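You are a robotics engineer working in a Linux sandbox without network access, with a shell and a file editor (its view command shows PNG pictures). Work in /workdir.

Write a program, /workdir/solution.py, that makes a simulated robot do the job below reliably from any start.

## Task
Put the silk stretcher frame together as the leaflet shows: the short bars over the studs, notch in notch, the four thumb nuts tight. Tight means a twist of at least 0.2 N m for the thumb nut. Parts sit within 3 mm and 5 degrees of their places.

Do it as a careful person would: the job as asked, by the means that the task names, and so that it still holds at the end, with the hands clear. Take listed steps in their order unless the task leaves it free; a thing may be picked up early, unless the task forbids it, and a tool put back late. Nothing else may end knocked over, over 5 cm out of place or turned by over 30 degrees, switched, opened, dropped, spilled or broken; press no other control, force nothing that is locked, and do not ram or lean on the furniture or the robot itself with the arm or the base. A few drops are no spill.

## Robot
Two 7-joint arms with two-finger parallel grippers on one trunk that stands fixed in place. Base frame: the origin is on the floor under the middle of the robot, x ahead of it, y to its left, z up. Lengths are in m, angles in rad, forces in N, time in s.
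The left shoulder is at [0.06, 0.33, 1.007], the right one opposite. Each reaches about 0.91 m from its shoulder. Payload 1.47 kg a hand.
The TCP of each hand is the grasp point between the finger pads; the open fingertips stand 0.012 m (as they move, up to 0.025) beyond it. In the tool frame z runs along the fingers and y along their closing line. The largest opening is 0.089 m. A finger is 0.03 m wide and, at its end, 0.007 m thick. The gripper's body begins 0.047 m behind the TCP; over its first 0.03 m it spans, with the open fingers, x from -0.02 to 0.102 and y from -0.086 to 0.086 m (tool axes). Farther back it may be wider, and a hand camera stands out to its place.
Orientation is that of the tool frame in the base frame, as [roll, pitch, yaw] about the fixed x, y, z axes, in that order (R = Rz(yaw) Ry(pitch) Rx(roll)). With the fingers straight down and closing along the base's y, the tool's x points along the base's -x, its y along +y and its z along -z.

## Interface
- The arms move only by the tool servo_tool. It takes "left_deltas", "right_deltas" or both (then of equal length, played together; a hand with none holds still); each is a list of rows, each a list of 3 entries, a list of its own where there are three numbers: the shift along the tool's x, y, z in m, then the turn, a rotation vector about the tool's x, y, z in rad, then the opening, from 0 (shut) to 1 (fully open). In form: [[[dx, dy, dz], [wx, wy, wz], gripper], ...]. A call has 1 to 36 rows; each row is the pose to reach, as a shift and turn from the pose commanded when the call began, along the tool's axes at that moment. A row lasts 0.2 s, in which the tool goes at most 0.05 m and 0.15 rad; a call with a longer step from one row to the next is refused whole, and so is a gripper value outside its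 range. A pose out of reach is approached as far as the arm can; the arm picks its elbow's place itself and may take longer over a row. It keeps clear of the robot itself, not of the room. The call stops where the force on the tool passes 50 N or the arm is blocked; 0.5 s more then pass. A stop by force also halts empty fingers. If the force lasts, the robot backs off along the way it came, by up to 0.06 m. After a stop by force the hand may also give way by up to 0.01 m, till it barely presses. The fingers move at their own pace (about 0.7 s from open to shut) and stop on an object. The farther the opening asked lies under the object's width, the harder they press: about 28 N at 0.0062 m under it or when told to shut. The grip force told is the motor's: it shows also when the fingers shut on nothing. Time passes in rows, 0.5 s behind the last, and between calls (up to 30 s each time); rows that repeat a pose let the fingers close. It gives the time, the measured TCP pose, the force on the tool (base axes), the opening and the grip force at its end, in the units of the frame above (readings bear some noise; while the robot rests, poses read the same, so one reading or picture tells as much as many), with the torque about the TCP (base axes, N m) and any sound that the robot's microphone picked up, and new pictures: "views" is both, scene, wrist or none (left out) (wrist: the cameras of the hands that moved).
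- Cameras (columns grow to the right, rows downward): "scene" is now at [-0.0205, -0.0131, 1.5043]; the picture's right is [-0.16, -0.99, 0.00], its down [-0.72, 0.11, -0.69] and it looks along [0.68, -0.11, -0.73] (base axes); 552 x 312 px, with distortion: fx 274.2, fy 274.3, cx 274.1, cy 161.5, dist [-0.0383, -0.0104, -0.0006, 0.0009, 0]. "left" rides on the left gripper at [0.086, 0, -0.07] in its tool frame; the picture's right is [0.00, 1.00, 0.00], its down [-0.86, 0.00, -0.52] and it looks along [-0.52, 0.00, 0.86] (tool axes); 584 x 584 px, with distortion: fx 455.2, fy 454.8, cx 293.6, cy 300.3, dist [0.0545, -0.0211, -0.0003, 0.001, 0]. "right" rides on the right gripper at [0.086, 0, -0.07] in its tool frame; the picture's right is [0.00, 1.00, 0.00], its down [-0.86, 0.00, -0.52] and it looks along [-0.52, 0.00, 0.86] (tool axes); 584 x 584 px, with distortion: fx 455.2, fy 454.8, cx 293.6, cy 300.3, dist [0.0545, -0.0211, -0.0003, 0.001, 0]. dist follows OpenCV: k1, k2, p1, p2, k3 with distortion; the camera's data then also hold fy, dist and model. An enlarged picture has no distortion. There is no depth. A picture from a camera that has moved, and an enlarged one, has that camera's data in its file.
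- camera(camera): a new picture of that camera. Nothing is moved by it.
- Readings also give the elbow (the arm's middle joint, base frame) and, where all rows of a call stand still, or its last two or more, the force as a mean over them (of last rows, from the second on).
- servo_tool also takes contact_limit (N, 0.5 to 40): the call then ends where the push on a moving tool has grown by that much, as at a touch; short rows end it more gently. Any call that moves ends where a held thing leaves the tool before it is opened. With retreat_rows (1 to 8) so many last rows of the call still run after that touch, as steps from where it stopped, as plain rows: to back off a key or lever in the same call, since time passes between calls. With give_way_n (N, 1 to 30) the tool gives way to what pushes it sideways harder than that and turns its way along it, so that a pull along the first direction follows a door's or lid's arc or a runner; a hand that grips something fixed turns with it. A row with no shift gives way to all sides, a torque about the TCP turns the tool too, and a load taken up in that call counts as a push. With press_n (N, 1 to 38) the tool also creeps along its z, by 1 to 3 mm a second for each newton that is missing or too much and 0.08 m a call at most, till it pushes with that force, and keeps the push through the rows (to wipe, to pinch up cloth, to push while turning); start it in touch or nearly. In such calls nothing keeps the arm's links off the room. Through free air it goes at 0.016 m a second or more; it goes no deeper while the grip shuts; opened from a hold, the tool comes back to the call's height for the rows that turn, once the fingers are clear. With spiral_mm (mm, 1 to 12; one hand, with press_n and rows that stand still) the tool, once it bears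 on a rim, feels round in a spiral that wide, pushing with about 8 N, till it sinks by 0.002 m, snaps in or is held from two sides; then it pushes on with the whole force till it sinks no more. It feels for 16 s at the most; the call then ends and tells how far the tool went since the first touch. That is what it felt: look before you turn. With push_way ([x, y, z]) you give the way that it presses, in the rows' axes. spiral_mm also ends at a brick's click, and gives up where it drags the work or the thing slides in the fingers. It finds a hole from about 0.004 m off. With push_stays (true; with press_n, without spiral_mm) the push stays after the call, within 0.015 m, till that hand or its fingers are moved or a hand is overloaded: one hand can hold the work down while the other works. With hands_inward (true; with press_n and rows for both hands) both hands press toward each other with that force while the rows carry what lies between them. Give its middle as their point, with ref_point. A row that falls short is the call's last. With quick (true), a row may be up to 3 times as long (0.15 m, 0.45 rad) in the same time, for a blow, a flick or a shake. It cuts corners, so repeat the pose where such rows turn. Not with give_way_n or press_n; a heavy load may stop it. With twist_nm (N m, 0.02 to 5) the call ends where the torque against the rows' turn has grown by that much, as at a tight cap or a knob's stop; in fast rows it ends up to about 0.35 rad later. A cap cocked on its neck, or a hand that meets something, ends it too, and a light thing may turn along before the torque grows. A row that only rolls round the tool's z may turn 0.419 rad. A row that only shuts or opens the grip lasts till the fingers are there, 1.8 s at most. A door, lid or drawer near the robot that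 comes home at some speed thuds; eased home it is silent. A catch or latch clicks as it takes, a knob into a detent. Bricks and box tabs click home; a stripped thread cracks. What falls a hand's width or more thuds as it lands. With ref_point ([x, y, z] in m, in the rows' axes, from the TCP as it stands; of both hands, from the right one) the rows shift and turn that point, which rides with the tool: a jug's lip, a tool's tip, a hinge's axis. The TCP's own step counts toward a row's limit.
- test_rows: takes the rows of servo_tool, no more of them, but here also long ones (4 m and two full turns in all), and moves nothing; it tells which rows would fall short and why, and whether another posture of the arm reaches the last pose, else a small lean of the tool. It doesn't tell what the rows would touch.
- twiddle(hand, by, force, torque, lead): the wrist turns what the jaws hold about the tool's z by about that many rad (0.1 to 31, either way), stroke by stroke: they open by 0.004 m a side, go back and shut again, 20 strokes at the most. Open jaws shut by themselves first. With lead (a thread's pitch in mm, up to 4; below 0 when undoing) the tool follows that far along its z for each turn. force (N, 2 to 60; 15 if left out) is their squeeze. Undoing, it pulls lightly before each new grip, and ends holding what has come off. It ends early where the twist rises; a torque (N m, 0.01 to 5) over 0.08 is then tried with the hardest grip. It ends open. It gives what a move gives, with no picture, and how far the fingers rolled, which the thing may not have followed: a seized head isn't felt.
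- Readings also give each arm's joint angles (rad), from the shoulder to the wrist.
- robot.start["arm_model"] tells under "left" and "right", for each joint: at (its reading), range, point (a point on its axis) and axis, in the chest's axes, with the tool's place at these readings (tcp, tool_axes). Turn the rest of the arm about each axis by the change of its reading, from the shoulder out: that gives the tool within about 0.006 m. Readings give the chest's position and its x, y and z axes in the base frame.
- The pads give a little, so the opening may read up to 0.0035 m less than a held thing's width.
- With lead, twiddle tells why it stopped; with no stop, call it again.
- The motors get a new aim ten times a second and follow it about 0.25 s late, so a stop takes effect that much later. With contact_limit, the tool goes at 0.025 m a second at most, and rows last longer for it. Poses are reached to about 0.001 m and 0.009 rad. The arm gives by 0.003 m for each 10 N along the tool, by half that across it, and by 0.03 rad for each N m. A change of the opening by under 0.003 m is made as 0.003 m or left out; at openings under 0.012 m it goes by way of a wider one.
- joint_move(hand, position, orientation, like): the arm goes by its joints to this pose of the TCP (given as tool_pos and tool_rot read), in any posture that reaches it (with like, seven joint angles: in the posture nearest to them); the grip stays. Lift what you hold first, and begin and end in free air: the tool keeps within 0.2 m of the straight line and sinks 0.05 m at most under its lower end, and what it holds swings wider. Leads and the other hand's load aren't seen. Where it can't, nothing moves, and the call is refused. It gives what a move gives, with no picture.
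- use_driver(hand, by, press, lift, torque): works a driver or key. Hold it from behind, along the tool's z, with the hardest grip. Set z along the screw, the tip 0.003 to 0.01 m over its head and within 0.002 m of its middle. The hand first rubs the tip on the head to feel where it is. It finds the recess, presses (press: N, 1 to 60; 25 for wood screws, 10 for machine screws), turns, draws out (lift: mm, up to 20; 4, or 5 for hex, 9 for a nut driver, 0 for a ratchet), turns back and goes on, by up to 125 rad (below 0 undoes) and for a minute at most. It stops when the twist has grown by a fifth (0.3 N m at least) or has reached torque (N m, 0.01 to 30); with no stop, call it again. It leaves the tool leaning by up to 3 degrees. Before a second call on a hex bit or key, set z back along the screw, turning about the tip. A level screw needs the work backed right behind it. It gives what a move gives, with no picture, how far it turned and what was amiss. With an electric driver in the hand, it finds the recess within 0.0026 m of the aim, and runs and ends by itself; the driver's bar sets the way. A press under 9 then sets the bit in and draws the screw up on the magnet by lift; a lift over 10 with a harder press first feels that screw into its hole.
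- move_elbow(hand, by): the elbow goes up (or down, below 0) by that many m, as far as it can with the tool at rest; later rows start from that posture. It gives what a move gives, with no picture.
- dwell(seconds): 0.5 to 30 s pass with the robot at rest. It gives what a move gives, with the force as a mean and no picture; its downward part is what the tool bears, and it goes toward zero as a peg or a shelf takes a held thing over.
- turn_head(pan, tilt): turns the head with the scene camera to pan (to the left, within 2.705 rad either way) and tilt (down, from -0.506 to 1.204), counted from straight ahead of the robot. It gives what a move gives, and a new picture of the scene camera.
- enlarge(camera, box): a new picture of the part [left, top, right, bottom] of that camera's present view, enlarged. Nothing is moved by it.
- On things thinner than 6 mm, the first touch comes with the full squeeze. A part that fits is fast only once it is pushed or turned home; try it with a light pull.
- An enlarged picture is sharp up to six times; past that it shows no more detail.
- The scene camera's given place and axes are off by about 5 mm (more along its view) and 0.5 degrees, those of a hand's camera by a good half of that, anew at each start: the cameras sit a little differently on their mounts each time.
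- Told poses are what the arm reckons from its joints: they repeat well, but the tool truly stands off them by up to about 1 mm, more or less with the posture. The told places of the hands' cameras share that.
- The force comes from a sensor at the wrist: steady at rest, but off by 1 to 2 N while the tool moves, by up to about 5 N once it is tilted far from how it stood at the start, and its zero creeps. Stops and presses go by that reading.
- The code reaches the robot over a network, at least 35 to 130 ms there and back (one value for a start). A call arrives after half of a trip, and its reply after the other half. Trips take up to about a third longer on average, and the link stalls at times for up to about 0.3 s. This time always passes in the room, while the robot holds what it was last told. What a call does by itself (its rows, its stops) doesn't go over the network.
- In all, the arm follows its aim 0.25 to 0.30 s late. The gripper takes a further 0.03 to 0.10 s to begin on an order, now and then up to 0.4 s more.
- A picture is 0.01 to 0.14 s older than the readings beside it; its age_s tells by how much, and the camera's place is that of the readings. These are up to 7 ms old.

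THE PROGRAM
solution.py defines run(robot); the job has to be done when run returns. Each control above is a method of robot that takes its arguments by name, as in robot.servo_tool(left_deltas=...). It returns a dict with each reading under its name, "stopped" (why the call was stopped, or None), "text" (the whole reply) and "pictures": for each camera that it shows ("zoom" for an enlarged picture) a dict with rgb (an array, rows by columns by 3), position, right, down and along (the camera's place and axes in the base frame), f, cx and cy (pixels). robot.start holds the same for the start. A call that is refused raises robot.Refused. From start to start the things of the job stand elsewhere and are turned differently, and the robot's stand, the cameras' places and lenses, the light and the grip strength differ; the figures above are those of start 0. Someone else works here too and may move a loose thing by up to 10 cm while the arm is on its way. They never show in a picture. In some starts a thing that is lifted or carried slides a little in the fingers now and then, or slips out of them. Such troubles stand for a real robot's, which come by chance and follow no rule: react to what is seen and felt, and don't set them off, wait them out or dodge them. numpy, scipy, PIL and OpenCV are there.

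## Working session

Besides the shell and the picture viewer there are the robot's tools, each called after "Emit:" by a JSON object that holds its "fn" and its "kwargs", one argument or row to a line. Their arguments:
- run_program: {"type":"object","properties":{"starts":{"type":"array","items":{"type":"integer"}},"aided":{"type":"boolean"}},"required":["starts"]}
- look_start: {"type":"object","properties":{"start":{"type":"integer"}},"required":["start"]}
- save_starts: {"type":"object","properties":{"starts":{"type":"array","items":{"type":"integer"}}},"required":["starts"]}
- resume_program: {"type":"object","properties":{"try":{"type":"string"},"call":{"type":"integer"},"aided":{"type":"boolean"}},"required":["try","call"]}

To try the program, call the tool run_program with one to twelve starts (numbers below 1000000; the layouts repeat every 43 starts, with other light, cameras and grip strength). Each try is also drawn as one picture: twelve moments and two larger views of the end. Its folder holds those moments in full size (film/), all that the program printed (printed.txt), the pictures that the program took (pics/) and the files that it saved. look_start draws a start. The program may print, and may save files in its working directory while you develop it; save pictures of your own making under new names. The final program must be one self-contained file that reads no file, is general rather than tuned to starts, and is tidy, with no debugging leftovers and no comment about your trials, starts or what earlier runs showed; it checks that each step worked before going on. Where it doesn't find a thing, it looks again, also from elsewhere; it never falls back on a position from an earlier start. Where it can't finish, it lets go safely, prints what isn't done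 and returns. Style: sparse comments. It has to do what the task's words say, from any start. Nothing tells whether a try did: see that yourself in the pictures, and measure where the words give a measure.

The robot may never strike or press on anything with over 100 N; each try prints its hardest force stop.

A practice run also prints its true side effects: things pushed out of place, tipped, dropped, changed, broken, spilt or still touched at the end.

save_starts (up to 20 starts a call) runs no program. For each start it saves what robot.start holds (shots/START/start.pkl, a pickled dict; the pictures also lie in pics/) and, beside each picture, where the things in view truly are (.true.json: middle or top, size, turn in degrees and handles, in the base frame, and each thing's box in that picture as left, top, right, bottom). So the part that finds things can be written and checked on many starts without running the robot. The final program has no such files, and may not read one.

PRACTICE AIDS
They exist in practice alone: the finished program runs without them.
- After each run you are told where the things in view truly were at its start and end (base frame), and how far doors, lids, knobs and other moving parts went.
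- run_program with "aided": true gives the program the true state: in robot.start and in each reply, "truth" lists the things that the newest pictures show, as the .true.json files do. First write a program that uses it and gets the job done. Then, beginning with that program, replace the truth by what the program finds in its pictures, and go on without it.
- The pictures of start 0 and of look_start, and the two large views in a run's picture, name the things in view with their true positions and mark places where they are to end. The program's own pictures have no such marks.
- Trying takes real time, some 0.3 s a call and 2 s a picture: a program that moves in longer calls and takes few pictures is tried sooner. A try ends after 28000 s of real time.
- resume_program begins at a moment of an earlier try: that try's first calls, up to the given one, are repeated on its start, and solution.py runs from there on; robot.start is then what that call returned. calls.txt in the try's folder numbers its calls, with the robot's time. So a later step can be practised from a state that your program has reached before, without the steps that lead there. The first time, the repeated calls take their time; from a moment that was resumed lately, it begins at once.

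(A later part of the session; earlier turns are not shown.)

```bash
cd /workdir && sed -n 1,400p src/e_job.py
```

```text
def rolls(start, end, opening):
    """Rows that set the grip and then roll the hand about its own axis, following the thread."""
    angles = np.linspace(start, end, int(np.ceil(abs(end - start) / 0.4)) + 1)
    return [[[0.0, 0.0, angle * THREAD_LEAD], [0.0, 0.0, angle], opening / FULL_OPENING] for angle in angles.tolist()]


def is_askew(part):
    """Whether it has to be turned over before it can be used."""
    return part.tilt > 0.1 if part.kind == "nut" else abs(part.roll) > 0.5


def misplacement(bar, target):
    """How far a long bar's studs are from the target's; a shift along the bar counts less."""
    gaps = [(nearest(bar.joints(), stud) - stud) @ target.axes() for stud in target.joints()]
    return np.abs(np.array(gaps) * [0.35, 1.0, 0.0]).max()


class Job:
    def __init__(self, robot):
        self.robot = robot
        self.arms = [Arm(robot, "left"), Arm(robot, "right")]
        self.board = self.planner = self.site = self.handled = None
        self.parts, self.tight, self.sidestep = [], [], np.zeros(3)

    # What is known

    def of(self, kind):
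        return [part for part in self.parts if part.kind == kind]

    def studs(self):
        return np.array([stud for bar in self.of("long") for stud in bar.joints()]).reshape(-1, 3)

    def is_mounted(self, part):
        """Whether a short bar or a nut sits on the studs."""
        if part.kind == "nut":
            holes, is_down = [part.pos], part.tilt < 0.1 and part.pos[2] < STUD_TOP + 0.002
        else:
            holes, is_down = part.joints(), part.kind == "short" and not part.is_perched()
        return is_down and all((apart(self.studs(), hole) < 0.005).any() for hole in holes)

    def mounted(self, kind):
        return [part for part in self.of(kind) if self.is_mounted(part)]

    def loose(self, kind):
        return without(self.of(kind), *self.mounted(kind))

    def frame(self):
        return self.of("long") + self.mounted("short") + self.mounted("nut")

    def seat_near(self, point):
        """The place of the short bar at this end of the long bars."""
        one, other = (nearest(bar.joints(), point) for bar in self.of("long"))
        return Part("short", (one + other) / 2, np.arctan2(*(one - other)[1::-1]))

    def partner_of(self, bar):
        """The place of the other long bar."""
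        places = np.array([bar.point(0.0, way * 2 * HOLE_AT) for way in (1, -1)])
        return Part("long", nearest(places, self.site.centre), bar.yaw)

    def frame_site(self):
        return Site(*np.mean([bar.pos[:2] for bar in self.of("long")], axis=0))

    def free_seats(self):
        seats = [self.seat_near(end.pos) for end in self.site.ends]
        return [seat for seat in seats if all(apart(seat.pos, bar.pos) > 0.05 for bar in self.mounted("short"))]

    def reserved(self, part):
        """The ground that the part has to stay off while other bars are still to be laid."""
        if not self.site or part.kind == "long" or not without(self.loose("short"), part):
            return []
        return self.free_seats() if self.mounted("short") else [self.site]

    def left_to_do(self):
        nuts = self.mounted("nut")
        counts = {"short bars to seat": 2 - len(self.mounted("short")), "thumb nuts to put on": 4 - len(nuts),
                  "thumb nuts to tighten": 4 - sum(nut in self.tight for nut in nuts)}
        return ", ".join(f"{what}: {count}" for what, count in counts.items() if count)

    # Moving about

    def route(self, arm, pos, yaw, lean=0.0):
        """Moves the hand over the parts. While it turns or goes far it keeps off the leaflet, and a load off the edge."""
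        def on_track(point):
            inner = np.maximum(point, [self.board.front + 0.1, -np.inf, -np.inf])
            point = inner if arm.load and arm.spare_reach(inner) > 0.02 else point
            return np.minimum(point, [self.board.front + 0.15, np.inf, np.inf])

        pos = np.asarray(pos, float)
        yaw = arm.unwound(pos, yaw)
        step = 0.03 if arm.load else 0.045
        arm.rise_to(TRAVEL)
        for is_retry in (False, True):
            if is_retry or arm.is_twisted():
                note("twisted", arm.name, arm.pos, arm.joints, is_retry, bool(arm.load))  # DEV
                start, end, side = (np.array([self.board.front + 0.04, y, 0.22]) for y in (arm.pos[1], pos[1], arm.side * 0.3))
                arm.gets_to((on_track(arm.pos), arm.yaw, arm.lean), (start, arm.yaw, 0.0), step=step)
                if arm.pos[2] > 0.14 and not arm.untwist(end, yaw):
                    arm.untwist(side, arm.yaw_for(side, 0.0))
            poses = [(pos, yaw, lean)]
            if abs(yaw - arm.yaw) > 0.3 or apart(pos, arm.pos) > 0.06:
                poses = [(on_track(arm.pos), arm.yaw, arm.lean), (on_track(pos), yaw, lean)] + poses
            if arm.gets_to(*poses, step=step) and (is_retry or not arm.is_twisted()):
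                return arm.raise_elbow()
        raise Setback(f"the {arm.name} arm does not get to its place")

    def park(self, arm):
        pos = np.array([0.3, arm.side * 0.52, 0.2])
        if apart(arm.pos, pos) > 0.02:
            self.route(arm, pos, arm.yaw_for(pos, np.clip(arm.wrist_angle(arm.pos, arm.yaw), -1.5, 1.5)))

    def travel(self, arm, pos, yaw, lean=0.0):
        """Like route, with the other hand out of the way unless it holds the frame."""
        for other in without(self.arms, arm):
            if other.opening:
                self.park(other)
        self.route(arm, pos + self.sidestep, yaw, lean)

    # Looking

    def find_bench(self):
        """Maps the bench roughly from the first pictures, or else from a new one."""
        def mapped(reply):
            return Board([View(picture, self.arms[0].mount) for picture in reply["pictures"].values()])

        try:
            self.board = mapped(self.robot.start)
        except Setback:
            self.board = mapped(self.robot.turn_head(pan=0.0, tilt=0.9))

    def tour(self, stations):
        views = []
        for arm in sorted(self.arms, key=lambda arm: arm.side * arm.pos[1]):
            arm.opening = FULL_OPENING
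            for ahead, outward, height, wrist in stations:
                pos = np.array([self.board.front + ahead, arm.side * outward, height])
                if arm.spare_reach(pos) > 0.005:
                    self.travel(arm, pos, arm.yaw_for(pos, arm.side * wrist))
                    views.append(arm.look())
        return views

    def survey(self):
        """Looks for all parts, from more places if need be, and gives whether it saw them. Known ones keep their identity."""
        views, found = [], []
        for stations in STATIONS:
            views += self.tour(stations)
            if not self.planner:
                self.get_bearings(views)
            self.confirm(found, views)
            for find_hints in (bar_hints, nut_hints):
                for hint in find_hints(views, self.board, found)[:5] if lacks(found, *COUNT) else ():
                    part = lacks(found, *(BARS if hint.kind in BARS else [hint.kind])) and self.examine(hint, found)
                    if part:
                        admit(found, part)
                        self.confirm(found, views)
            # What is missing may lie under a bar that has fallen across it.
            is_complete, has_heap = not lacks(found, *COUNT), any(part.kind in BARS and part.is_perched() for part in found)
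            note("survey", len(views), len(found), *[f"{part.kind[0]}{np.round(part.state * 1e3).astype(int).tolist()}" for part in found])  # DEV
            dev_truth(self)  # DEV
            if is_complete or has_heap:
                break
        has_bars = has_heap or not lacks(found, *BARS)
        for part in self.parts:
            admit(found, part)
        self.parts = found
        if not has_bars:
            raise Setback("a bar is not to be seen")
        return is_complete

    def confirm(self, found, views):
        """Adds those of the known parts that the views show in their places."""
        for part in without(self.parts, *found):
            if still_there(part, views, without(self.parts + found, part)):
                admit(found, part)

    def examine(self, hint, others):
        """Looks closely, from two sides, at a place where a part may lie."""
        arm = max(self.arms, key=lambda arm: arm.spare_reach(hint.pos))
        arm.opening = FULL_OPENING
        yaw = arm.yaw_for(hint.pos, np.copysign(2.4, arm.wrist_angle(arm.pos, arm.yaw)))
        back, aside, height = (0.02, 0.035, 0.11) if hint.kind == "nut" else (0.065, 0.06, 0.2)
        views = []
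        for way in (1, -1):
            pos = hint.pos - back * heading(yaw) + way * aside * heading(hint.yaw + np.pi / 2) + height * UP
            pos[0] = min(pos[0], self.board.front + 0.24)
            pos -= 1.5 * max(0.0, 0.015 - arm.spare_reach(pos)) * heading(arm.bearing(pos))
            self.travel(arm, pos, yaw)
            views.append(arm.look())
        return make_out(hint, views, others)

    def get_bearings(self, views):
        """Maps the bench, and calibrates the cameras on the parts."""
        self.board = Board(views)
        self.parts = flat_parts(views, self.board)
        if not self.parts:
            raise Setback("no part is to be seen")
        for arm in sorted(self.arms, key=lambda arm: arm.side * arm.pos[1]):
            self.calibrate(arm)
        self.board = Board(views)
        self.planner = Planner(self.arms, self.board)

    def calibrate(self, arm):
        """Finds how the camera sits on the hand by turning it over the parts."""
        marks = np.vstack([part.pos if part.kind == "nut" else part.joints() for part in self.parts])
        spots = [np.array([self.board.front + 0.13, y, 0.12]) for y in np.arange(-0.4, 0.41, 0.02)]
        spot = max((spot for spot in spots if arm.spare_reach(spot) > 0.03 and arm.side * spot[1] > -0.15),
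                   key=lambda spot: np.exp(-(apart(marks, spot) / 0.14) ** 2).sum())
        way = np.copysign(1.0, arm.wrist_angle(arm.pos, arm.yaw))
        views = []
        for wrist, lean in ((2.2, 0.0), (0.8, 0.0), (0.0, 0.5), (-0.8, 0.0), (-2.2, 0.0)):
            self.travel(arm, spot, arm.yaw_for(spot, way * wrist), lean)
            views.append(arm.look())
        before = arm.mount.copy()
        matches = [edges for edges in calibrate(self.parts, views) if (edges.support() or 0) > 0.75]
        note("calibrated", arm.name, arm.mount * 1e3, len(matches))  # DEV
        if sum(any(edges.view is view for edges in matches) for view in views) < 4:
            arm.mount[:] = before
            raise Setback(f"the {arm.name} camera could not be calibrated")

    def expect(self, part, view, reach=0.007, free=()):
        """The part as the view shows it, where it should be."""
        edges = locate(part, view, reach, without(self.parts, part), free)
        note("expect", part.kind, (edges.part.state - part.state) * 1e3, shares(edges))  # DEV
        if not borne_out(edges):
            raise Setback(f"a {NAME[part.kind]} is not where it should be")
        return edges.part

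    def measure_joint(self, bar, point, view):
        """Measures a bar of the frame at its joint near `point`, and takes the rest of the frame along."""
        joint = nearest(self.expect(bar, view).joints(), point)
        shift = joint - nearest(bar.joints(), point)
        for part in self.frame():
            part.state[:3] += shift
        return joint

    def measure_load(self, arm, view):
        """Follows any slide of the held part since it was taken."""
        part = arm.load
        seen = self.expect(part, view, 0.006, (Z, PITCH))
        seen.state[:3] -= arm.axes @ arm.fit_error[:3]
        seen.state[PITCH] -= arm.fit_error[3]
        shift, swing = seen.middle - part.middle, abs(seen.pitch - part.pitch)
        if part.kind == "nut":
            # A nut is too small to tell its distance, so its slide is taken to go straight down.
            ray, ahead = seen.middle - view.camera()[0], heading(arm.yaw)
            seen.put(seen.middle - ray * (shift @ ahead) / (ray @ ahead), part.yaw, seen.pitch if swing > 0.06 else part.pitch)
        elif abs(shift[2]) < 0.001 and swing < 0.012:
            seen = self.expect(part, view, 0.005)
        if abs(seen.pos[2] - part.pos[2]) > 0.001 or abs(seen.pitch - part.pitch) > 0.01:  # DEV
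            note("SLID", (seen.state - part.state) * 1e3)  # DEV
        part.state[:] = seen.state
        arm.hold(part)

    def inspect(self, arm, bars):
        """Measures these bars from above the site. Those that are seen whole tell the camera's true height."""
        arm.opening = FULL_OPENING
        self.travel(arm, *self.site.viewpoint)
        view = arm.look()
        levels = [self.expect(bar, view, free=(Z,)).pos[2] for bar in bars if view.sees_ends(bar).all()]
        note("levels", np.array(levels) * 1e3)  # DEV
        if levels:
            view.mount = np.r_[arm.mount[:6], arm.mount[6] + np.median(levels)]
        for bar in bars:
            bar.state[:] = self.expect(bar, view).state
        return view

    # Taking and putting

    def close_on(self, arm, part, stance, shift=0.0, lean=0.0):
        """Grips the part after a close look. Gives how much that look changed its pose."""
        yaw = stance.yaw
        arm.opening = LOOK_OPENING
        self.travel(arm, [*grip_point(part, yaw, shift, lean)[:2], max(TRAVEL, part.heights()[1] + 0.045)], yaw, lean)
        correction = self.expect(part, arm.look()).state - part.state
        part.state += correction
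        if part.kind != "nut":
            yaw += wrap(part.yaw - yaw, np.pi)
        pos = grip_point(part, yaw, shift, lean)
        yaw = arm.unwound(pos, yaw)
        arm.opening = 2 * (HALF_WIDTH + np.clip(stance.space - 0.003, 0.0025, 0.007))
        arm.go((pos + 0.03 * UP, yaw, lean), step=0.012)
        if arm.lower((pos, yaw, lean), step=0.004) > 0.003:
            raise Setback(f"the fingers met something beside a {NAME[part.kind]}")
        arm.set_opening(0.0)
        note("closed", arm.name, part.kind, f"w {arm.width * 1e3:.1f}", arm.reply[arm.name + "_grip_force"], (arm.pos - pos) * 1e3, arm.joints)  # DEV
        if part.kind in BARS and is_askew(part):
            part.put(part.middle, part.yaw, part.pitch, np.copysign(np.pi / 2, part.roll) * (arm.width < 0.022))
        if not (0.016 if part.roll else 0.022) < arm.width < 0.031:
            raise Setback(f"the fingers did not close on the {NAME[part.kind]}")
        return correction

    def take(self, plan):
        note("take", plan.arm.name, plan.part.kind, plan.part.pos * 1e3, "->", plan.target.pos * 1e3, f"cost {plan.cost:.1f} shift {plan.shift} lean {plan.lean} space {plan.pick.space:.3f}")  # DEV
        arm, part = plan.arm, plan.part
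        self.handled = part
        correction = self.close_on(arm, part, plan.pick, plan.shift, plan.lean)
        arm.hold(part)
        if not is_askew(part):
            view = arm.look()
            part.state[:] = self.expect(part, view, 0.004, (Z, PITCH) if part.kind in BARS and part.is_perched() else ()).state
            arm.hold(part)
            # The part is not lifted yet, so any further height or tilt that a free fit finds is the fit's own error.
            error = locate(part, view, 0.0, (), (Z, PITCH)).part.state - part.state
            arm.fit_error = np.r_[error[:3] @ arm.axes, error[PITCH]]
        return correction

    def lift(self, arm):
        """A part that lies near an edge is brought in from it before it goes up."""
        height, shift = max(TRAVEL, arm.pos[2] + 0.047), self.planner.way_in(arm, self.parts)
        if np.linalg.norm(shift) > 0.007 and not arm.load.is_perched():
            note("inward", arm.load.kind, arm.load.middle * 1e3, shift * 1e3, f"{self.planner.safety(arm.load.middle):.3f} -> {self.planner.safety(arm.load.middle + shift):.3f}")  # DEV
            low = arm.pos + 0.004 * UP
            arm.go((low, arm.yaw, arm.lean), (low + shift, arm.yaw, arm.lean), step=0.01)
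        arm.rise_to(height)

    def carry(self, arm, target, yaw, aside=0.0):
        """Brings the held part over the target, or so far aside, and gives the picture from there."""
        pos, yaw, lean = arm.pose_for(target, yaw)
        self.lift(arm)
        if is_askew(arm.load):
            return self.travel(arm, [*pos[:2], TRAVEL], yaw)
        self.travel(arm, [*(pos + aside * heading(yaw))[:2], max(TRAVEL, arm.pos[2] - 0.002)], yaw, lean)
        view = arm.look()
        self.measure_load(arm, view)
        return view

    def put_down(self, arm, target):
        arm.go(arm.pose_for(target, arm.yaw, 0.032), step=0.012)
        gap = arm.lower(arm.pose_for(target, arm.yaw), 0.002, step=0.003)
        note("put", f"{gap * 1e3:.1f}")  # DEV
        if gap > 0.005 + 0.005 * abs(np.sin(arm.lean)):
            raise Setback(f"something is in the way of the {NAME[target.kind]}")

    def let_go(self, arm, gap=0.005):
        part = arm.load
        arm.release(gap)
        if part:
            part.put(part.middle, part.yaw, 0.0, part.roll).rest_at(part.middle)
        arm.rise_to(TRAVEL)

    def plan_aside(self, part, goals):
        """The best move to a free spot; narrow spots, and at last the reserved ground, serve if nothing else does."""
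        plans = []
        for reserved, gap, penalty in ((self.reserved(part), 0.028, 0), (self.reserved(part), 0.022, 1), ([], 0.022, 20)):
            spots = self.planner.spots(part, self.parts, reserved, gap)
            if part.kind == "nut" and is_askew(part):
                plan = self.planner.tipping(part, self.parts, spots)
            else:
                plan = self.planner.detour(part, goals, self.parts, spots)
            plans.append(plan._replace(cost=plan.cost + penalty))
            if plan.cost < NO_GAIN:
                break
        return min(plans, key=lambda plan: plan.cost)

    def set_aside(self, part, goals=None, depth=0):
        """Moves a part to a free spot, from where it can reach the goals; one that is not upright is tipped there."""
        plan = self.plan_aside(part, goals or self.site.targets(part.kind))
        if plan.cost >= NO_WAY:
            return self.make_room(part, depth)
        arm, spot = plan.arm, plan.target
        self.take(plan)
        was_askew = is_askew(part)
        spot.put(spot.middle, spot.yaw, spot.pitch, part.roll).rest_at(spot.middle)
        self.carry(arm, spot, plan.place.yaw)
        self.put_down(arm, spot)
        self.let_go(arm)
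        if was_askew and part.kind in BARS:
            self.topple(part)
        elif was_askew:
            seen = self.examine(Part("nut", spot.middle * [1, 1, 0]), without(self.parts, part))
            if not seen:
                raise Setback("a thumb nut has rolled away")
            part.state[:] = seen.state

    def make_room(self, part, depth):
        """Moves the neighbour that keeps the fingers from a part, or else drags the part itself."""
        neighbour = min(without(self.parts, part), key=lambda other: other.distance(part.rim()).min())
        is_fixed = self.mounted("short") and neighbour in self.frame()
        if depth > 1 or is_fixed or part.is_perched() or neighbour.distance(part.rim()).min() > 0.02:
            self.drag(part)
        else:
            self.set_aside(neighbour, depth=depth + 1)

    def point_at(self, part, yaw):
        """Brings a hand over the part, measures the part and shuts the fingers. Gives the arm."""
        options = [(self.planner.stance(arm, part, 0.0, 0.0, [], (yaw, yaw + np.pi)), arm) for arm in self.arms]
        stance, arm = min(options, key=lambda option: option[0])
        if stance.cost >= NO_WAY:
            raise Setback(f"a {NAME[part.kind]} is out of reach")
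        self.handled = part
        arm.opening = LOOK_OPENING
        self.travel(arm, [*part.middle[:2], TRAVEL + 0.01], stance.yaw)
        part.state[:] = self.expect(part, arm.look()).state
        arm.set_opening(0.0)
        return arm

    def drag(self, part):
        """Slides a part into the open under the fingertips."""
        way = self.planner.way_out(part, self.parts)
```

```bash
cd /workdir && sed -n 400,762p src/e_job.py
```

```text
        way = self.planner.way_out(part, self.parts)
        arm = self.point_at(part, np.arctan2(way[1], way[0]))
        note("drag", arm.name, part.kind, part.pos * 1e3, way)  # DEV
        pos = np.array([*(part.middle + 0.003 * way)[:2], part.heights()[1] + TIP_LENGTH])
        arm.go((pos + 0.012 * UP, arm.yaw, 0.0), step=0.012)
        arm.lower((pos, arm.yaw, 0.0), 0.004, 3.0)
        arm.follow([(arm.pos + 0.035 * way, arm.yaw, 0.0)], 0.004, press_n=5.0)
        note("dragged", (arm.pos - pos) * 1e3)  # DEV
        part.state[[X, Y]] += (arm.pos - pos)[:2]
        arm.rise_to(TRAVEL)
        arm.set_opening(LOOK_OPENING)

    def topple(self, bar):
        """Pushes a bar that lies on its side over onto its foot."""
        arm = self.point_at(bar, bar.yaw)
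        way = np.sign(bar.roll) * heading(bar.yaw + np.pi / 2)
        pos = bar.middle - 0.024 * way + (0.01 + TIP_LENGTH) * UP
        arm.go((pos + 0.02 * UP, arm.yaw, 0.0), step=0.012)
        arm.lower((pos, arm.yaw, 0.0))
        arm.follow([(arm.pos + 0.036 * way, arm.yaw, 0.0)], 0.004, contact_limit=8.0)
        note("toppled", arm.name, bar.state * 1e3, (arm.pos - pos) * 1e3)  # DEV
        arm.rise_to(TRAVEL)
        arm.set_opening(LOOK_OPENING)

    def plan_delivery(self, movers, targets):
        """A direct move of one of the parts to one of the targets, after detours if there is none."""
        for _ in range(4):
            plan = self.planner.delivery(movers, targets, self.parts)
            if plan:
                return plan
            self.set_aside(min(movers, key=lambda part: self.planner.ease(part, self.parts)), [target.pos for target in targets])
        raise Setback(f"a {NAME[movers[0].kind]} cannot be brought to its place")

    def feel_onto_studs(self, arm, target, above, force):
        """Lowers the held part, trying places round the aim till it sinks over the studs."""
        arm.go(arm.pose_for(target, arm.yaw, above), step=0.01)
        weight = arm.weigh()
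        for offset in (np.zeros(3), *ring(0.0013, 6), *(ring(0.0026, 7) if target.kind == "nut" else ())):
            pos, yaw, lean = arm.pose_for(target, arm.yaw)
            if offset.any():
                arm.go((pos + offset + above * UP, yaw, lean), step=0.01)
            gap = arm.press((pos + offset, yaw, lean), force)
            note("feel", target.kind, offset[:2] * 1e3, (arm.load.pos - target.pos) * 1e3, arm.reply[arm.name + "_force"])  # DEV
            gap = 0.003 if FORCE_PULL and not offset.any() else gap  # DEV
            if -0.003 < gap < 0.002:
                return
            arm.rise_to(pos[2] + above)
            note("pull", target.kind, f"{weight:.2f} {arm.weigh() - weight:.2f}")  # DEV
            if arm.weigh() > weight + FRAME_PULL:
                # The frame comes up with the part, so that has caught after all.
                arm.press((pos + offset, yaw, lean), force)
                note("back", (arm.load.pos - target.pos) * 1e3, arm.reply[arm.name + "_force"])  # DEV
                return
            if gap < 0:
                break
            self.measure_load(arm, arm.look())
        raise Setback(f"the {NAME[target.kind]} does not go over its stud")

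    # The leaflet's steps

    def unstack(self):
        """Lays parts that have fallen onto others back on the bench, the topmost first."""
        for _ in range(8):
            perched = [part for part in without(self.parts, *self.mounted("nut")) if part.is_perched()]
            if not perched:
                return
            part = max(perched, key=lambda part: part.middle[2])
            self.set_aside(part)
            if part.kind in BARS:
                self.survey()
        raise Setback("parts are left lying on each other")

    def clear_site(self):
        for _ in range(10):
            blockers = [part for part in self.loose("short") + self.loose("nut") if clearance(part.rim(), self.reserved(part)) < FINGER_ROOM]
            if not blockers:
                return
            self.set_aside(min(blockers, key=lambda part: self.planner.ease(part, self.parts)))
        raise Setback("the place for the frame does not get clear")

    def lay_long_bars(self):
        """Lays the long bars side by side, as far apart as the holes of the short bars."""
        for attempt in range(9):
            bars = self.of("long")
            laid = [bar for bar in bars if self.mounted("short") or self.site.has_in_lane(bar)]
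            if laid:
                options = [self.planner.delivery(without(bars, bar), [self.partner_of(bar)], self.parts) for bar in laid]
                plan = min(filter(None, options), key=lambda plan: plan.cost, default=None)
                plan = plan or self.plan_delivery(without(bars, laid[0]), [self.partner_of(laid[0])])
                self.inspect(plan.arm, laid)
                plan = plan._replace(target=self.partner_of(without(bars, plan.part)[0]))
                note("pair", f"{misplacement(plan.part, plan.target) * 1e3:.2f}")  # DEV
                if len(laid) == 2 and misplacement(plan.part, plan.target) < 0.0009 + 0.0001 * attempt:
                    return
            else:
                plan = self.plan_delivery(bars, self.site.lanes)
            arm = plan.arm
            correction = self.take(plan)
            if plan.part in laid:
                # Both bars were measured in one picture, so its error holds for the target too.
                plan.target.state += correction
            else:
                self.carry(arm, plan.target, plan.place.yaw)
                self.put_down(arm, plan.target)
            if laid:
                self.slide_to(arm, plan.target)
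            self.let_go(arm)
        raise Setback("the long bars do not come to lie parallel")

    def slide_to(self, arm, target):
        """Slides the held bar on the bench till the arm's readings put its studs at the target's."""
        for _ in range(3):
            pos, yaw, _ = arm.pose_for(target, arm.yaw)
            arm.go((np.array([*pos[:2], arm.pos[2]]), yaw, arm.lean), step=0.004)
            note("slide", f"{misplacement(arm.load, target) * 1e3:.2f}")  # DEV
            if misplacement(arm.load, target) < 0.0006:
                return

    def seat_short_bar(self):
        plan = self.plan_delivery(self.loose("short"), self.free_seats())
        arm, bar = plan.arm, plan.part
        self.take(plan)
        view = self.carry(arm, plan.target, plan.place.yaw)
        self.measure_joint(min(self.of("long"), key=lambda long: long.distance(view.camera()[0])), plan.target.pos, view)
        self.feel_onto_studs(arm, self.seat_near(plan.target.pos), 0.024, 8.0)
        self.let_go(arm)
        seen = self.expect(bar, arm.look(), 0.003, (Z, PITCH))
        if seen.joints()[:, 2].max() > 0.005 or not self.is_mounted(seen):
            raise Setback("a short bar does not sit in its notches")

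    def upright_nuts(self):
        """The loose nuts that lie collar down; one is turned over if there is none."""
        for _ in range(6):
            nuts = [nut for nut in self.loose("nut") if not is_askew(nut)]
            if nuts:
                return nuts
            self.set_aside(min(self.loose("nut"), key=lambda nut: nut.tilt))
        raise Setback("a thumb nut does not come to lie collar down")

    def start_nut(self):
        free = [stud for stud in self.studs() if all(apart(stud, nut.pos) > 0.01 for nut in self.mounted("nut"))]
        plan = self.plan_delivery(self.upright_nuts(), [Part("nut", stud + THREAD_START * UP) for stud in free])
        arm, nut, stud = plan.arm, plan.part, plan.target.pos
        self.take(plan)
        yaw = max((arm.yaw_for(stud, wrist) for wrist in (1.5, 2.3)), key=lambda yaw: self.planner.safety(stud + 0.04 * heading(yaw)))
        view = self.carry(arm, plan.target, yaw, 0.04)
        stud = self.measure_joint(min(self.of("long"), key=lambda bar: bar.distance(stud)), stud, view)
        target = Part("nut", stud + THREAD_START * UP)
        arm.go(arm.pose_for(target, arm.yaw, 0.02), step=0.02)
        self.feel_onto_studs(arm, target, 0.009, 3.0)
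        arm.load = None
        arm.servo(rolls(0.0, 3.0, 0.0))
        arm.release()
        arm.rise_to(TRAVEL + 0.01)
        nut.put(target.middle, nut.yaw, 0.0)
        nut.state[:] = self.expect(nut, arm.look(), 0.004).state

    def hold_frame(self, arm):
        bar = max(self.mounted("short"), key=lambda bar: arm.side * bar.pos[1])
        self.close_on(arm, bar, self.planner.stance(arm, bar, 0.0, 0.0, without(self.parts, bar)))

    def measure_racking(self, arm):
        """The angle by which the long bars fail to lie abreast, and the yaw that the short bars have when they do."""
        nuts = self.mounted("nut")
        view = self.inspect(arm, self.of("long") + self.mounted("short"))
        if not all(view.sees_ends(bar).any() for bar in self.of("long")):
            raise Setback("the ends of a long bar are out of sight")
        for nut in nuts:
            nut.state[[X, Y]] = nearest(self.studs(), nut.pos)[:2]
        one, other = self.of("long")
        square = one.yaw + wrap(other.yaw - one.yaw, np.pi) / 2 + np.pi / 2
        note("racking", f"{wrap(np.arctan2(*(one.pos - other.pos)[1::-1]) - square, np.pi) * 1e3:.1f}", arm.name)  # DEV
        return wrap(np.arctan2(*(one.pos - other.pos)[1::-1]) - square, np.pi), square

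    def square_frame(self, arm, allowance):
        """The notches have play, so a short bar is turned till the frame is square but for what tightening will add."""
        for attempt in range(4):
            angle, square = self.measure_racking(arm)
            error = angle + allowance
            if abs(error) < 0.006:
                return
            self.hold_frame(arm)
            aim = square - allowance - (0.5 * error if attempt else 0.0)
            yaw = arm.yaw + wrap(aim - arm.yaw, np.pi)
            arm.go((arm.pos, yaw - np.copysign(NOTCH_PLAY, error), 0.0))
            arm.go((arm.pos, yaw, 0.0))
            self.let_go(arm)

    def reach_round(self, arm, nut):
        """Measures a mounted nut from two sides and puts the open fingers round it. Gives the hand's pose."""
        self.handled = nut
        arm.opening = LOOK_OPENING
        above = np.array([*nut.pos[:2], TRAVEL + 0.01])
        self.travel(arm, above, arm.yaw_for(above, -1.5))
        views = [arm.look()]
        arm.go((above, arm.yaw_for(above, 1.5), 0.0))
        views.append(arm.look())
        fits = [locate(nut, view, 0.007) for view in views]
        if not all(map(borne_out, fits)):
            raise Setback("a thumb nut is not on its stud")
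        for edges in fits:
            edges.part = nut
        adjust(fits, [([(nut.state, index)], 0.01) for index in (X, Y, Z)], 8)
        note("nut at", nut.pos * 1e3, [shares(edges) for edges in fits])  # DEV
        pos = np.array([*nut.pos[:2], HEIGHT["short"] + 0.005 + TIP_LENGTH])
        start = pos, arm.yaw_for(pos, 1.5), 0.0
        arm.opening = STROKE_OPENING
        if arm.lower(start, step=0.004) > 0.003:
            raise Setback("the fingers met something beside a thumb nut")
        return start

    def loosen(self, arm, nut):
        self.reach_round(arm, nut)
        self.tight = without(self.tight, nut)
        arm.servo(rolls(0.0, 3.0, STROKE_OPENING) + rolls(3.0, 0.0, 0.0))
        note("loosened", arm.torque, arm.reply["stopped"])  # DEV
        self.let_go(arm)

    def tighten(self, arm, nut):
        """Screws a nut down stroke by stroke, and pulls it tight."""
        start = self.reach_round(arm, nut)
        for _ in range(12):
            resisted = arm.servo(2 * (rolls(0.0, 3.0, 0.0) + rolls(3.0, 0.0, STROKE_OPENING)), twist_nm=0.1)
            note("strokes", (arm.pos - start[0]) * 1e3, f"wrist {arm.wrist_angle(arm.pos, arm.yaw):.2f}", arm.torque, arm.reply[arm.name + "_force"], arm.reply["stopped"])  # DEV
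            if resisted and self.pull_tight(arm, start):
                break
        else:
            raise Setback("a thumb nut does not get tight")
        arm.rise_to(TRAVEL + 0.01)
        nut.state[Z] = HEIGHT["short"]
        seen = self.expect(nut, arm.look(), 0.005)
        if apart(seen.pos, nut.pos) > 0.0018:
            raise Setback("a thumb nut has stuck above the bar")
        self.tight.append(nut)

    def pull_tight(self, arm, start):
        """Turns on in small steps, reading the twist at rest; ends open at `start`. Gives whether it is tight."""
        arm.set_opening(STROKE_OPENING)
        arm.go(start)
        slack = arm.torque[2]
        arm.set_opening(0.0)
        twists = []
        while len(twists) < 36 and not (twists and max(twists) > TWIST_WANTED):
            arm.servo([arm.row(spin=[0.0, 0.0, 0.03])])
            twists.append(arm.torque[2] - slack)
        note("twists", np.array(twists), f"w {arm.width * 1e3:.1f}")  # DEV
        arm.set_opening(STROKE_OPENING)
        arm.go(start)
        return max(twists) > TWIST_NEEDED

    def turn_nuts(self, action, nuts):
        """Each hand works the nuts on its side while the other keeps the frame from turning."""
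        for arm, helper in itertools.permutations(self.arms):
            share = [nut for nut in nuts if arm.side * (nut.pos[1] - self.site.centre[1]) > 0]
            if share:
                self.hold_frame(helper)
                for nut in share:
                    action(arm, nut)
                self.let_go(helper)

    def tighten_nuts(self):
        """Squares the frame and tightens it. If it is clamped out of square, the nuts are slackened first."""
        self.site = self.frame_site()
        arm = max(self.arms, key=lambda arm: arm.spare_reach(*self.site.viewpoint))
        angle = self.measure_racking(arm)[0] if self.tight else 0.0
        if abs(angle) > RACKING_LIMIT:
            self.turn_nuts(self.loosen, self.mounted("nut"))
            self.tight = []
        if not self.tight:
            self.square_frame(arm, TIGHTENING_TWIST + np.clip(angle / 2, -0.01, 0.01))
        self.turn_nuts(self.tighten, without(self.mounted("nut"), *self.tight))
        if abs(self.measure_racking(arm)[0]) > RACKING_LIMIT:
            raise Setback("the frame is out of square")

    def assemble(self):
        if not self.board:
            self.find_bench()
        if not dev_resumed():  # DEV
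            self.survey()  # DEV
        self.survey()  # FINAL
        if self.mounted("short"):
            self.site = self.frame_site()
        elif not self.site:
            self.site = self.planner.choose_site(self.parts)
            note("site", self.site.centre * 1e3, f"front {self.board.front:.3f} cost {self.planner.site_cost(self.site, self.parts):.1f}")  # DEV
        dev_mark(self)  # DEV
        self.unstack()
        while self.loose("short"):
            dev_mark(self)  # DEV
            self.clear_site()
            self.lay_long_bars()
            self.seat_short_bar()
        while self.loose("nut"):
            dev_mark(self)  # DEV
            self.start_nut()
        dev_mark(self)  # DEV
        if SKIP_TIGHTEN: return  # DEV
        self.tighten_nuts()
        if not self.survey():
            raise Setback("not all parts are to be seen")
        if self.left_to_do():
            raise Setback("the last look shows that something is left to do")

    def lay_down_load(self, arm):
        """Puts the held part on the nearest free spot that the arm gets to."""
        part = arm.load
        pitch = arm.load_pitch if part.kind == "nut" and abs(arm.load_pitch) > 0.6 else 0.0
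        for spot in itertools.islice(self.planner.spots(part, self.parts, self.reserved(part)), 0, 600, 12):
            spot = Part(part.kind, spot.pos, spot.yaw, pitch, part.roll).rest_at(spot.pos)
            stance = self.planner.stance(arm, spot, 0.0, 0.0, without(self.parts, part))
            if stance.cost + self.planner.spot_cost(part, spot) < 4:
                try:
                    self.travel(arm, *arm.pose_for(spot, stance.yaw, 0.05))
                    return self.put_down(arm, spot)
                except Setback as setback:
                    print(f"Setback: {setback}.")
                    if not arm.load:
                        return

    def free_hands(self):
        """Sets down whatever is held and lifts the hands well clear. The part last handled has to be found anew."""
        for arm in self.arms:
            if arm.load and arm.load.heights()[0] > 0.005:
                self.lay_down_load(arm)
            if arm.pos[2] < 0.12:
                arm.release()
                arm.follow([(np.array([*arm.pos[:2], 0.125]), arm.yaw, arm.lean)], 0.015)
        self.parts, self.handled = without(self.parts, self.handled), None

    def start_over(self, attempt):
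        """Prepares a new attempt, which looks from slightly other places than the last."""
        self.free_hands()
        self.sidestep = -0.01 * heading(0.75 * (2 * attempt % 5 - 2))

    def withdraw(self):
        self.free_hands()
        for arm in sorted(self.arms, key=lambda arm: -arm.side * arm.pos[1]) if self.board else ():
            self.park(arm)


def run(robot):
    job = Job(robot)
    dev_start(job, robot)  # DEV
    troubles, setbacks = (Setback, robot.Refused, ValueError, IndexError), []
    while len(setbacks) < 30 and not (setbacks and setbacks.count(setbacks[-1]) > 5):
        try:
            if setbacks:
                job.start_over(len(setbacks))
                dev_mark(job)  # DEV
            job.assemble()
            print("The frame is together and its four thumb nuts are tight.")
            break
        except troubles as setback:
            print(f"Setback: {setback}.")
            dev_setback(job, setback)  # DEV
            setbacks.append((str(setback), job.left_to_do()))
    else:
        print(f"Not done. Left are {job.left_to_do() or 'the last checks'}.")
    for _ in range(3):
        try:
            return job.withdraw()
        except troubles as setback:
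            print(f"Setback: {setback}.")
```

```bash
cd /workdir && cat src/a_head.py src/c_arm.py
```

```text
"""Assembles the silk stretcher frame: two long bars, two short bars, four thumb nuts."""
import contextlib
import itertools
from collections import namedtuple

import cv2
import numpy as np
from scipy import ndimage
from scipy.optimize import linear_sum_assignment
from scipy.spatial.transform import Rotation

# Parts (m). A part's frame lies under its middle, with x along a bar.
HALF_LENGTH = {"long": 0.15, "short": 0.10, "nut": 0.0135}
HEIGHT = {"long": 0.018, "short": 0.018, "nut": 0.015}
COUNT = {"long": 2, "short": 2, "nut": 4}
NAME = {"long": "long bar", "short": "short bar", "nut": "thumb nut"}
BARS = ("long", "short")
HALF_WIDTH = 0.014
HALF_NOTCH, EDGE_ROUNDING = 0.0145, 0.0002
STUD_AT, STUD_TOP, STUD_RADIUS = 0.115, 0.028, 0.003
HOLE_AT, HOLE_RADIUS = 0.065, 0.0038
JOINT_AT = {"long": STUD_AT, "short": HOLE_AT}
NUT_RADIUS, NUT_BORE = 0.0132, 0.00325
COLLAR_RADIUS, COLLAR_HEIGHT, COLLAR_BORE = 0.008, 0.005, 0.0035
THREAD_START, THREAD_LEAD = 0.0235, 0.001 / (2 * np.pi)
TWIST_NEEDED, TWIST_WANTED = 0.24, 0.3
# The least pull (N) that shows a corner of the frame hanging on the hand.
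FRAME_PULL = 0.8
# Angles (rad) by which the joints give, and by which the finished frame may be out of square.
NOTCH_PLAY, TIGHTENING_TWIST, RACKING_LIMIT = 0.012, 0.006, 0.017

# Heights count from the bench top. Its rough height serves until each arm has measured it.
BENCH_HEIGHT = 0.9
TRAVEL, FINGER_ROOM, EDGE_ROOM = 0.078, 0.019, 0.075
# Where the hands look from, in two rounds: beyond the bench's edge, outward, height, wrist angle.
STATIONS = (((0.07, 0.3, 0.25, -2.6), (0.07, 0.11, 0.25, -2.6)),
            ((0.13, 0.02, 0.2, -2.3), (0.15, 0.22, 0.2, -2.6), (0.12, 0.44, 0.22, 2.6)))
BOARD_COLOUR = np.array([160.0, 125.0, 95.0], np.float32)

# Robot
FULL_OPENING, LOOK_OPENING, STROKE_OPENING = 0.089, 0.055, 0.038
TIP_LENGTH = 0.0253
WRIST_BACK, WRIST_ASIDE, ARM_LENGTH = 0.247, 0.076, 0.649
WRIST_RANGE, GREATEST_LEAN, ELBOW_SWING = 2.7, 1.15, 0.16
CAMERA_AT = np.array([0.0863, 0.0, -0.07])
# Corners of the hand in its own axes, and the ground that the closed fingers need beside a part.
HAND = np.array([(x, way * y, z) for way in (1, -1) for x, y, z in (
    (0.015, 0.03, 0.02), (-0.015, 0.03, 0.02), (0.02, 0.068, -0.04), (-0.02, 0.068, -0.04), (0.035, 0.051, -0.08),
    (-0.035, 0.051, -0.08), (-0.06, 0.025, -0.1), (0.108, 0.022, -0.055), (0.06, 0.022, -0.06), (0.0, 0.05, -0.16))])
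FINGERS = np.array(list(itertools.product(np.linspace(-0.015, 0.015, 7), (-0.024, -0.019, -0.014, 0.014, 0.019, 0.024), [0.0])))
DOWN = np.diag([-1.0, 1.0, -1.0])
UP = np.array([0.0, 0.0, 1.0])


class Setback(Exception):
    """A step did not go as planned; the scene has to be looked at again."""


def turn(vector):
    return Rotation.from_rotvec(vector).as_matrix()


def rot_z(angle):
    return turn([0.0, 0.0, angle])


def wrap(angle, period=2 * np.pi):
    return (angle + period / 2) % period - period / 2


def heading(angle):
    return np.array([np.cos(angle), np.sin(angle), 0.0])


def tool_axes(yaw, lean=0.0):
    """Fingers down; the camera sits opposite `yaw`, and `lean` tips the hand about its closing line."""
    return rot_z(yaw) @ turn([0.0, lean, 0.0]) @ DOWN


def apart(one, other):
    """Distance seen from above."""
    return np.linalg.norm(np.asarray(one)[..., :2] - np.asarray(other)[..., :2], axis=-1)


def nearest(points, point):
    return points[np.argmin(apart(points, point))]


def without(things, *unwanted):
    return [thing for thing in things if all(thing is not other for other in unwanted)]



class Arm:
    """One arm, with the part that it holds. A pose is (position, yaw, lean)."""

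    def __init__(self, robot, name):
        self.robot, self.name = robot, name
        self.side = 1.0 if name == "left" else -1.0
        self.mount = np.r_[np.zeros(6), BENCH_HEIGHT]
        first_joint = robot.start["arm_model"][name]["point"][0]
        self.shoulder = np.array(robot.start["chest position"]) + first_joint - BENCH_HEIGHT * UP
        self.opening = FULL_OPENING
        self.load = self.load_offset = self.load_yaw = self.load_pitch = self.fit_error = None
        self.biases = []
        self.read(robot.start)
        self.aim = self.told, self.axes

    pos = property(lambda self: self.told - self.mount[6] * UP)

    def read(self, reply):
        def get(key):
            return np.array(reply[f"{self.name}_{key}"], float)

        self.reply = reply
        self.joints, self.torque, self.width = get("joint angles"), get("torque"), float(get("width"))
        self.axes = Rotation.from_euler("xyz", get("tool_rot")).as_matrix()
        # The position readings are brought into line with the camera's told place.
        picture = (reply.get("pictures") or {}).get(self.name)
        if picture:
            self.biases.append(picture["position"] - self.axes @ CAMERA_AT - get("tool_pos"))
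        self.told = get("tool_pos") + (self.biases[-1] if picture else np.mean(self.biases, axis=0))
        self.lean = np.arctan2(self.axes[2, 0], -self.axes[2, 2])
        yaw = np.arctan2(-self.axes[0, 1], self.axes[1, 1])
        self.yaw = self.unwound(self.pos, yaw, self.side * self.joints[6])
        if self.load:
            self.load.put(self.pos + self.axes @ self.load_offset, self.yaw + self.load_yaw, self.lean + self.load_pitch, self.load.roll)

    def bearing(self, pos):
        return np.arctan2(pos[1] - self.shoulder[1], pos[0] - self.shoulder[0])

    def yaw_for(self, pos, wrist):
        return self.bearing(pos) + np.pi + wrist

    def wrist_angle(self, pos, yaw):
        return wrap(yaw - self.yaw_for(pos, 0.0))

    def unwound(self, pos, yaw, wrist=0.0):
        """The same yaw, counted so that going straight to it never crosses the last joint's stop."""
        return self.yaw_for(pos, wrist + wrap(self.wrist_angle(pos, yaw) - wrist))

    def spare_reach(self, pos, yaw=0.0, lean=0.0):
        along = tool_axes(yaw, lean)[:, 2] if lean else -UP
        span = pos - WRIST_BACK * along - self.shoulder
        axial = span @ along
        stretch = np.hypot(np.sqrt(span @ span - axial ** 2) - WRIST_ASIDE, axial)
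        return min(ARM_LENGTH - stretch, self.side * pos[1] + 0.26)

    def reaches(self, point):
        return self.spare_reach(np.array([*point[:2], TRAVEL])) > 0.012

    def look(self):
        pictures = self.robot.camera(camera=self.name)["pictures"]
        self.read({**self.reply, "pictures": pictures})
        picture = pictures[self.name]
        note("pic", keep(picture, self))  # DEV
        return View(picture, self.mount)

    def row(self, shift=(0.0, 0.0, 0.0), spin=(0.0, 0.0, 0.0)):
        return [np.asarray(shift).tolist(), np.asarray(spin).tolist(), min(self.opening / FULL_OPENING, 1.0)]

    def servo(self, rows, trust=0.0, **options):
        """Plays rows; gives whether they were stopped. Rows count from the commanded pose, so that is tracked."""
        reply = self.robot.servo_tool(**{f"{self.name}_deltas": rows}, views="none", **options)
        self.read(reply)
        pos, axes = self.aim[0] + self.aim[1] @ rows[-1][0], self.aim[1] @ turn(rows[-1][1])
        lag, twist = self.told - pos, Rotation.from_matrix(axes.T @ self.axes).as_rotvec()
        if reply["stopped"] or np.linalg.norm(lag) > 0.005:
            trust = 1.0
        self.aim = pos + trust * lag, axes @ turn(trust * twist)
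        if self.load and self.width < 0.012:
            kind, self.load = self.load.kind, None
            raise Setback(f"the {NAME[kind]} slipped out of the fingers")
        return bool(reply["stopped"])

    def follow(self, poses, step, **options):
        """Goes through the poses along straight lines; gives whether it was stopped."""
        last = np.r_[self.aim[0] - self.mount[6] * UP, self.yaw, self.lean]
        path = []
        for pose in poses:
            gap = np.r_[tuple(pose)] - last
            count = int(np.ceil(max(np.linalg.norm(gap[:3]) / step, np.linalg.norm(gap[3:]) / 0.125, 1e-6)))
            path += [last + gap * k / count for k in range(1, count + 1)]
            last = path[-1]
        path.append(last)
        while path:
            count = 1
            while count < min(len(path), 36) and abs(path[count][3] - self.yaw) < 2.8:
                count += 1
            if abs(path[count - 1][3] - self.yaw) > 0.5 or apart(path[count - 1], self.pos) > 0.1:
                self.raise_elbow()
            pos, axes = self.aim
            rows = [self.row((q[:3] + self.mount[6] * UP - pos) @ axes, Rotation.from_matrix(axes.T @ tool_axes(*q[3:])).as_rotvec())
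                    for q in path[:count]]
            path = path[count:]
            if self.servo(rows, 0.0 if options or path else 0.3, **options):
                return True
        return False

    def gets_to(self, *poses, step=0.04):
        if self.follow(poses, step):
            raise Setback(f"the {self.name} arm met something on its way")
        if np.linalg.norm(self.pos - poses[-1][0]) > 0.008:  # DEV
            note("stop", self.pos, poses[-1], self.joints, [l for l in self.reply["text"].splitlines() if "reach" in l])  # DEV
        return np.linalg.norm(self.pos - poses[-1][0]) <= 0.008

    def go(self, *poses, step=0.04):
        if not self.gets_to(*poses, step=step):
            raise Setback(f"the {self.name} arm fell short")

    def raise_elbow(self):
        """As the hand turns, the elbow swings aside; left alone it would end up on the bench."""
        upper_arm = np.array(self.reply[f"{self.name}_elbow"]) - self.shoulder
        sideways = heading(self.bearing(self.pos - WRIST_BACK * self.axes[:, 2]) + np.pi / 2)
        if abs(upper_arm @ sideways) > ELBOW_SWING:
            before = self.reply[f"{self.name}_elbow"], self.joints, self.pos  # DEV
            with contextlib.suppress(self.robot.Refused):
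                self.read(self.robot.move_elbow(hand=self.name, by=0.3))
                self.aim = self.told, self.axes
            note("elbow", self.name, f"{upper_arm @ sideways:.3f}", f"{before[0][2]:.3f} -> {self.reply[self.name + '_elbow'][2]:.3f}", before[1], self.joints, self.pos, (self.pos - before[2]) * 1e3, bool(self.load))  # DEV

    def is_twisted(self):
        """Whether the shoulder joints have wound up against each other. With a load, more of that is put up with."""
        return abs(self.joints[0]) > 2.5 or (abs(self.joints[2]) > 0.9 and not self.load)

    def untwist(self, pos, yaw):
        """Goes by the joints to a pose in free air, with the elbow upright; gives whether there was a way."""
        posture = [-self.side * self.bearing(pos), 0.0, 0.0, 1.6, 0.0, 1.6, self.side * self.wrist_angle(pos, yaw)]
        try:
            self.read(self.robot.joint_move(hand=self.name, position=(pos + self.mount[6] * UP).tolist(), like=posture,
                                            orientation=Rotation.from_matrix(tool_axes(yaw)).as_euler("xyz").tolist()))
        except self.robot.Refused:
            note("untwist refused", self.name, self.pos, pos, self.joints)  # DEV
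            return False
        note("untwisted", self.name, self.pos, self.joints)  # DEV
        self.aim = self.told, self.axes
        return True

    def rise_to(self, height):
        if self.pos[2] < height:
            self.go((np.array([*self.pos[:2], height]), self.yaw, self.lean), step=0.015)

    def lower(self, pose, beyond=0.0, force=4.0, step=0.002):
        """Feels its way down to the pose, or a little beyond; gives how far above the pose it ended."""
        pos, yaw, lean = pose
        self.follow([(pos - beyond * UP, yaw, lean)], step, contact_limit=force)
        return self.pos[2] - pos[2]

    def press(self, pose, force):
        """Like lower, but tries again: a brush against a stud or the pull of its thread also ends a move."""
        for _ in range(3):
            gap = self.lower(pose, 0.004, force)
            note("press", f"{gap * 1e3:.2f}", self.reply[self.name + "_force"])  # DEV
            if gap < 0.001:
                break
        return gap

    def weigh(self):
        """The downward pull on the tool at rest."""
        return -self.robot.dwell(seconds=1.0)[f"{self.name}_force"][2]

    def set_opening(self, opening):
        self.opening = opening
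        self.servo([self.row()])

    def hold(self, part):
        """Notes where the part lies in the hand; from now on it rides along."""
        self.load = part.square_to(self.yaw)
        self.load_offset = (part.middle - self.pos) @ self.axes
        self.load_yaw, self.load_pitch = part.yaw - self.yaw, part.pitch - self.lean

    def pose_for(self, target, yaw, height=0.0):
        """The pose near `yaw` that brings the held part to the target, or so much higher."""
        if target.kind != "nut":
            yaw += wrap(target.yaw - self.load_yaw - yaw, np.pi)
        lean = wrap(target.pitch - self.load_pitch)
        pos = target.middle + height * UP - tool_axes(yaw, lean) @ self.load_offset
        return pos, self.unwound(pos, yaw), lean

    def release(self, gap=0.005):
        self.load = None
        self.set_opening(min(self.width + 2 * gap, FULL_OPENING))
```

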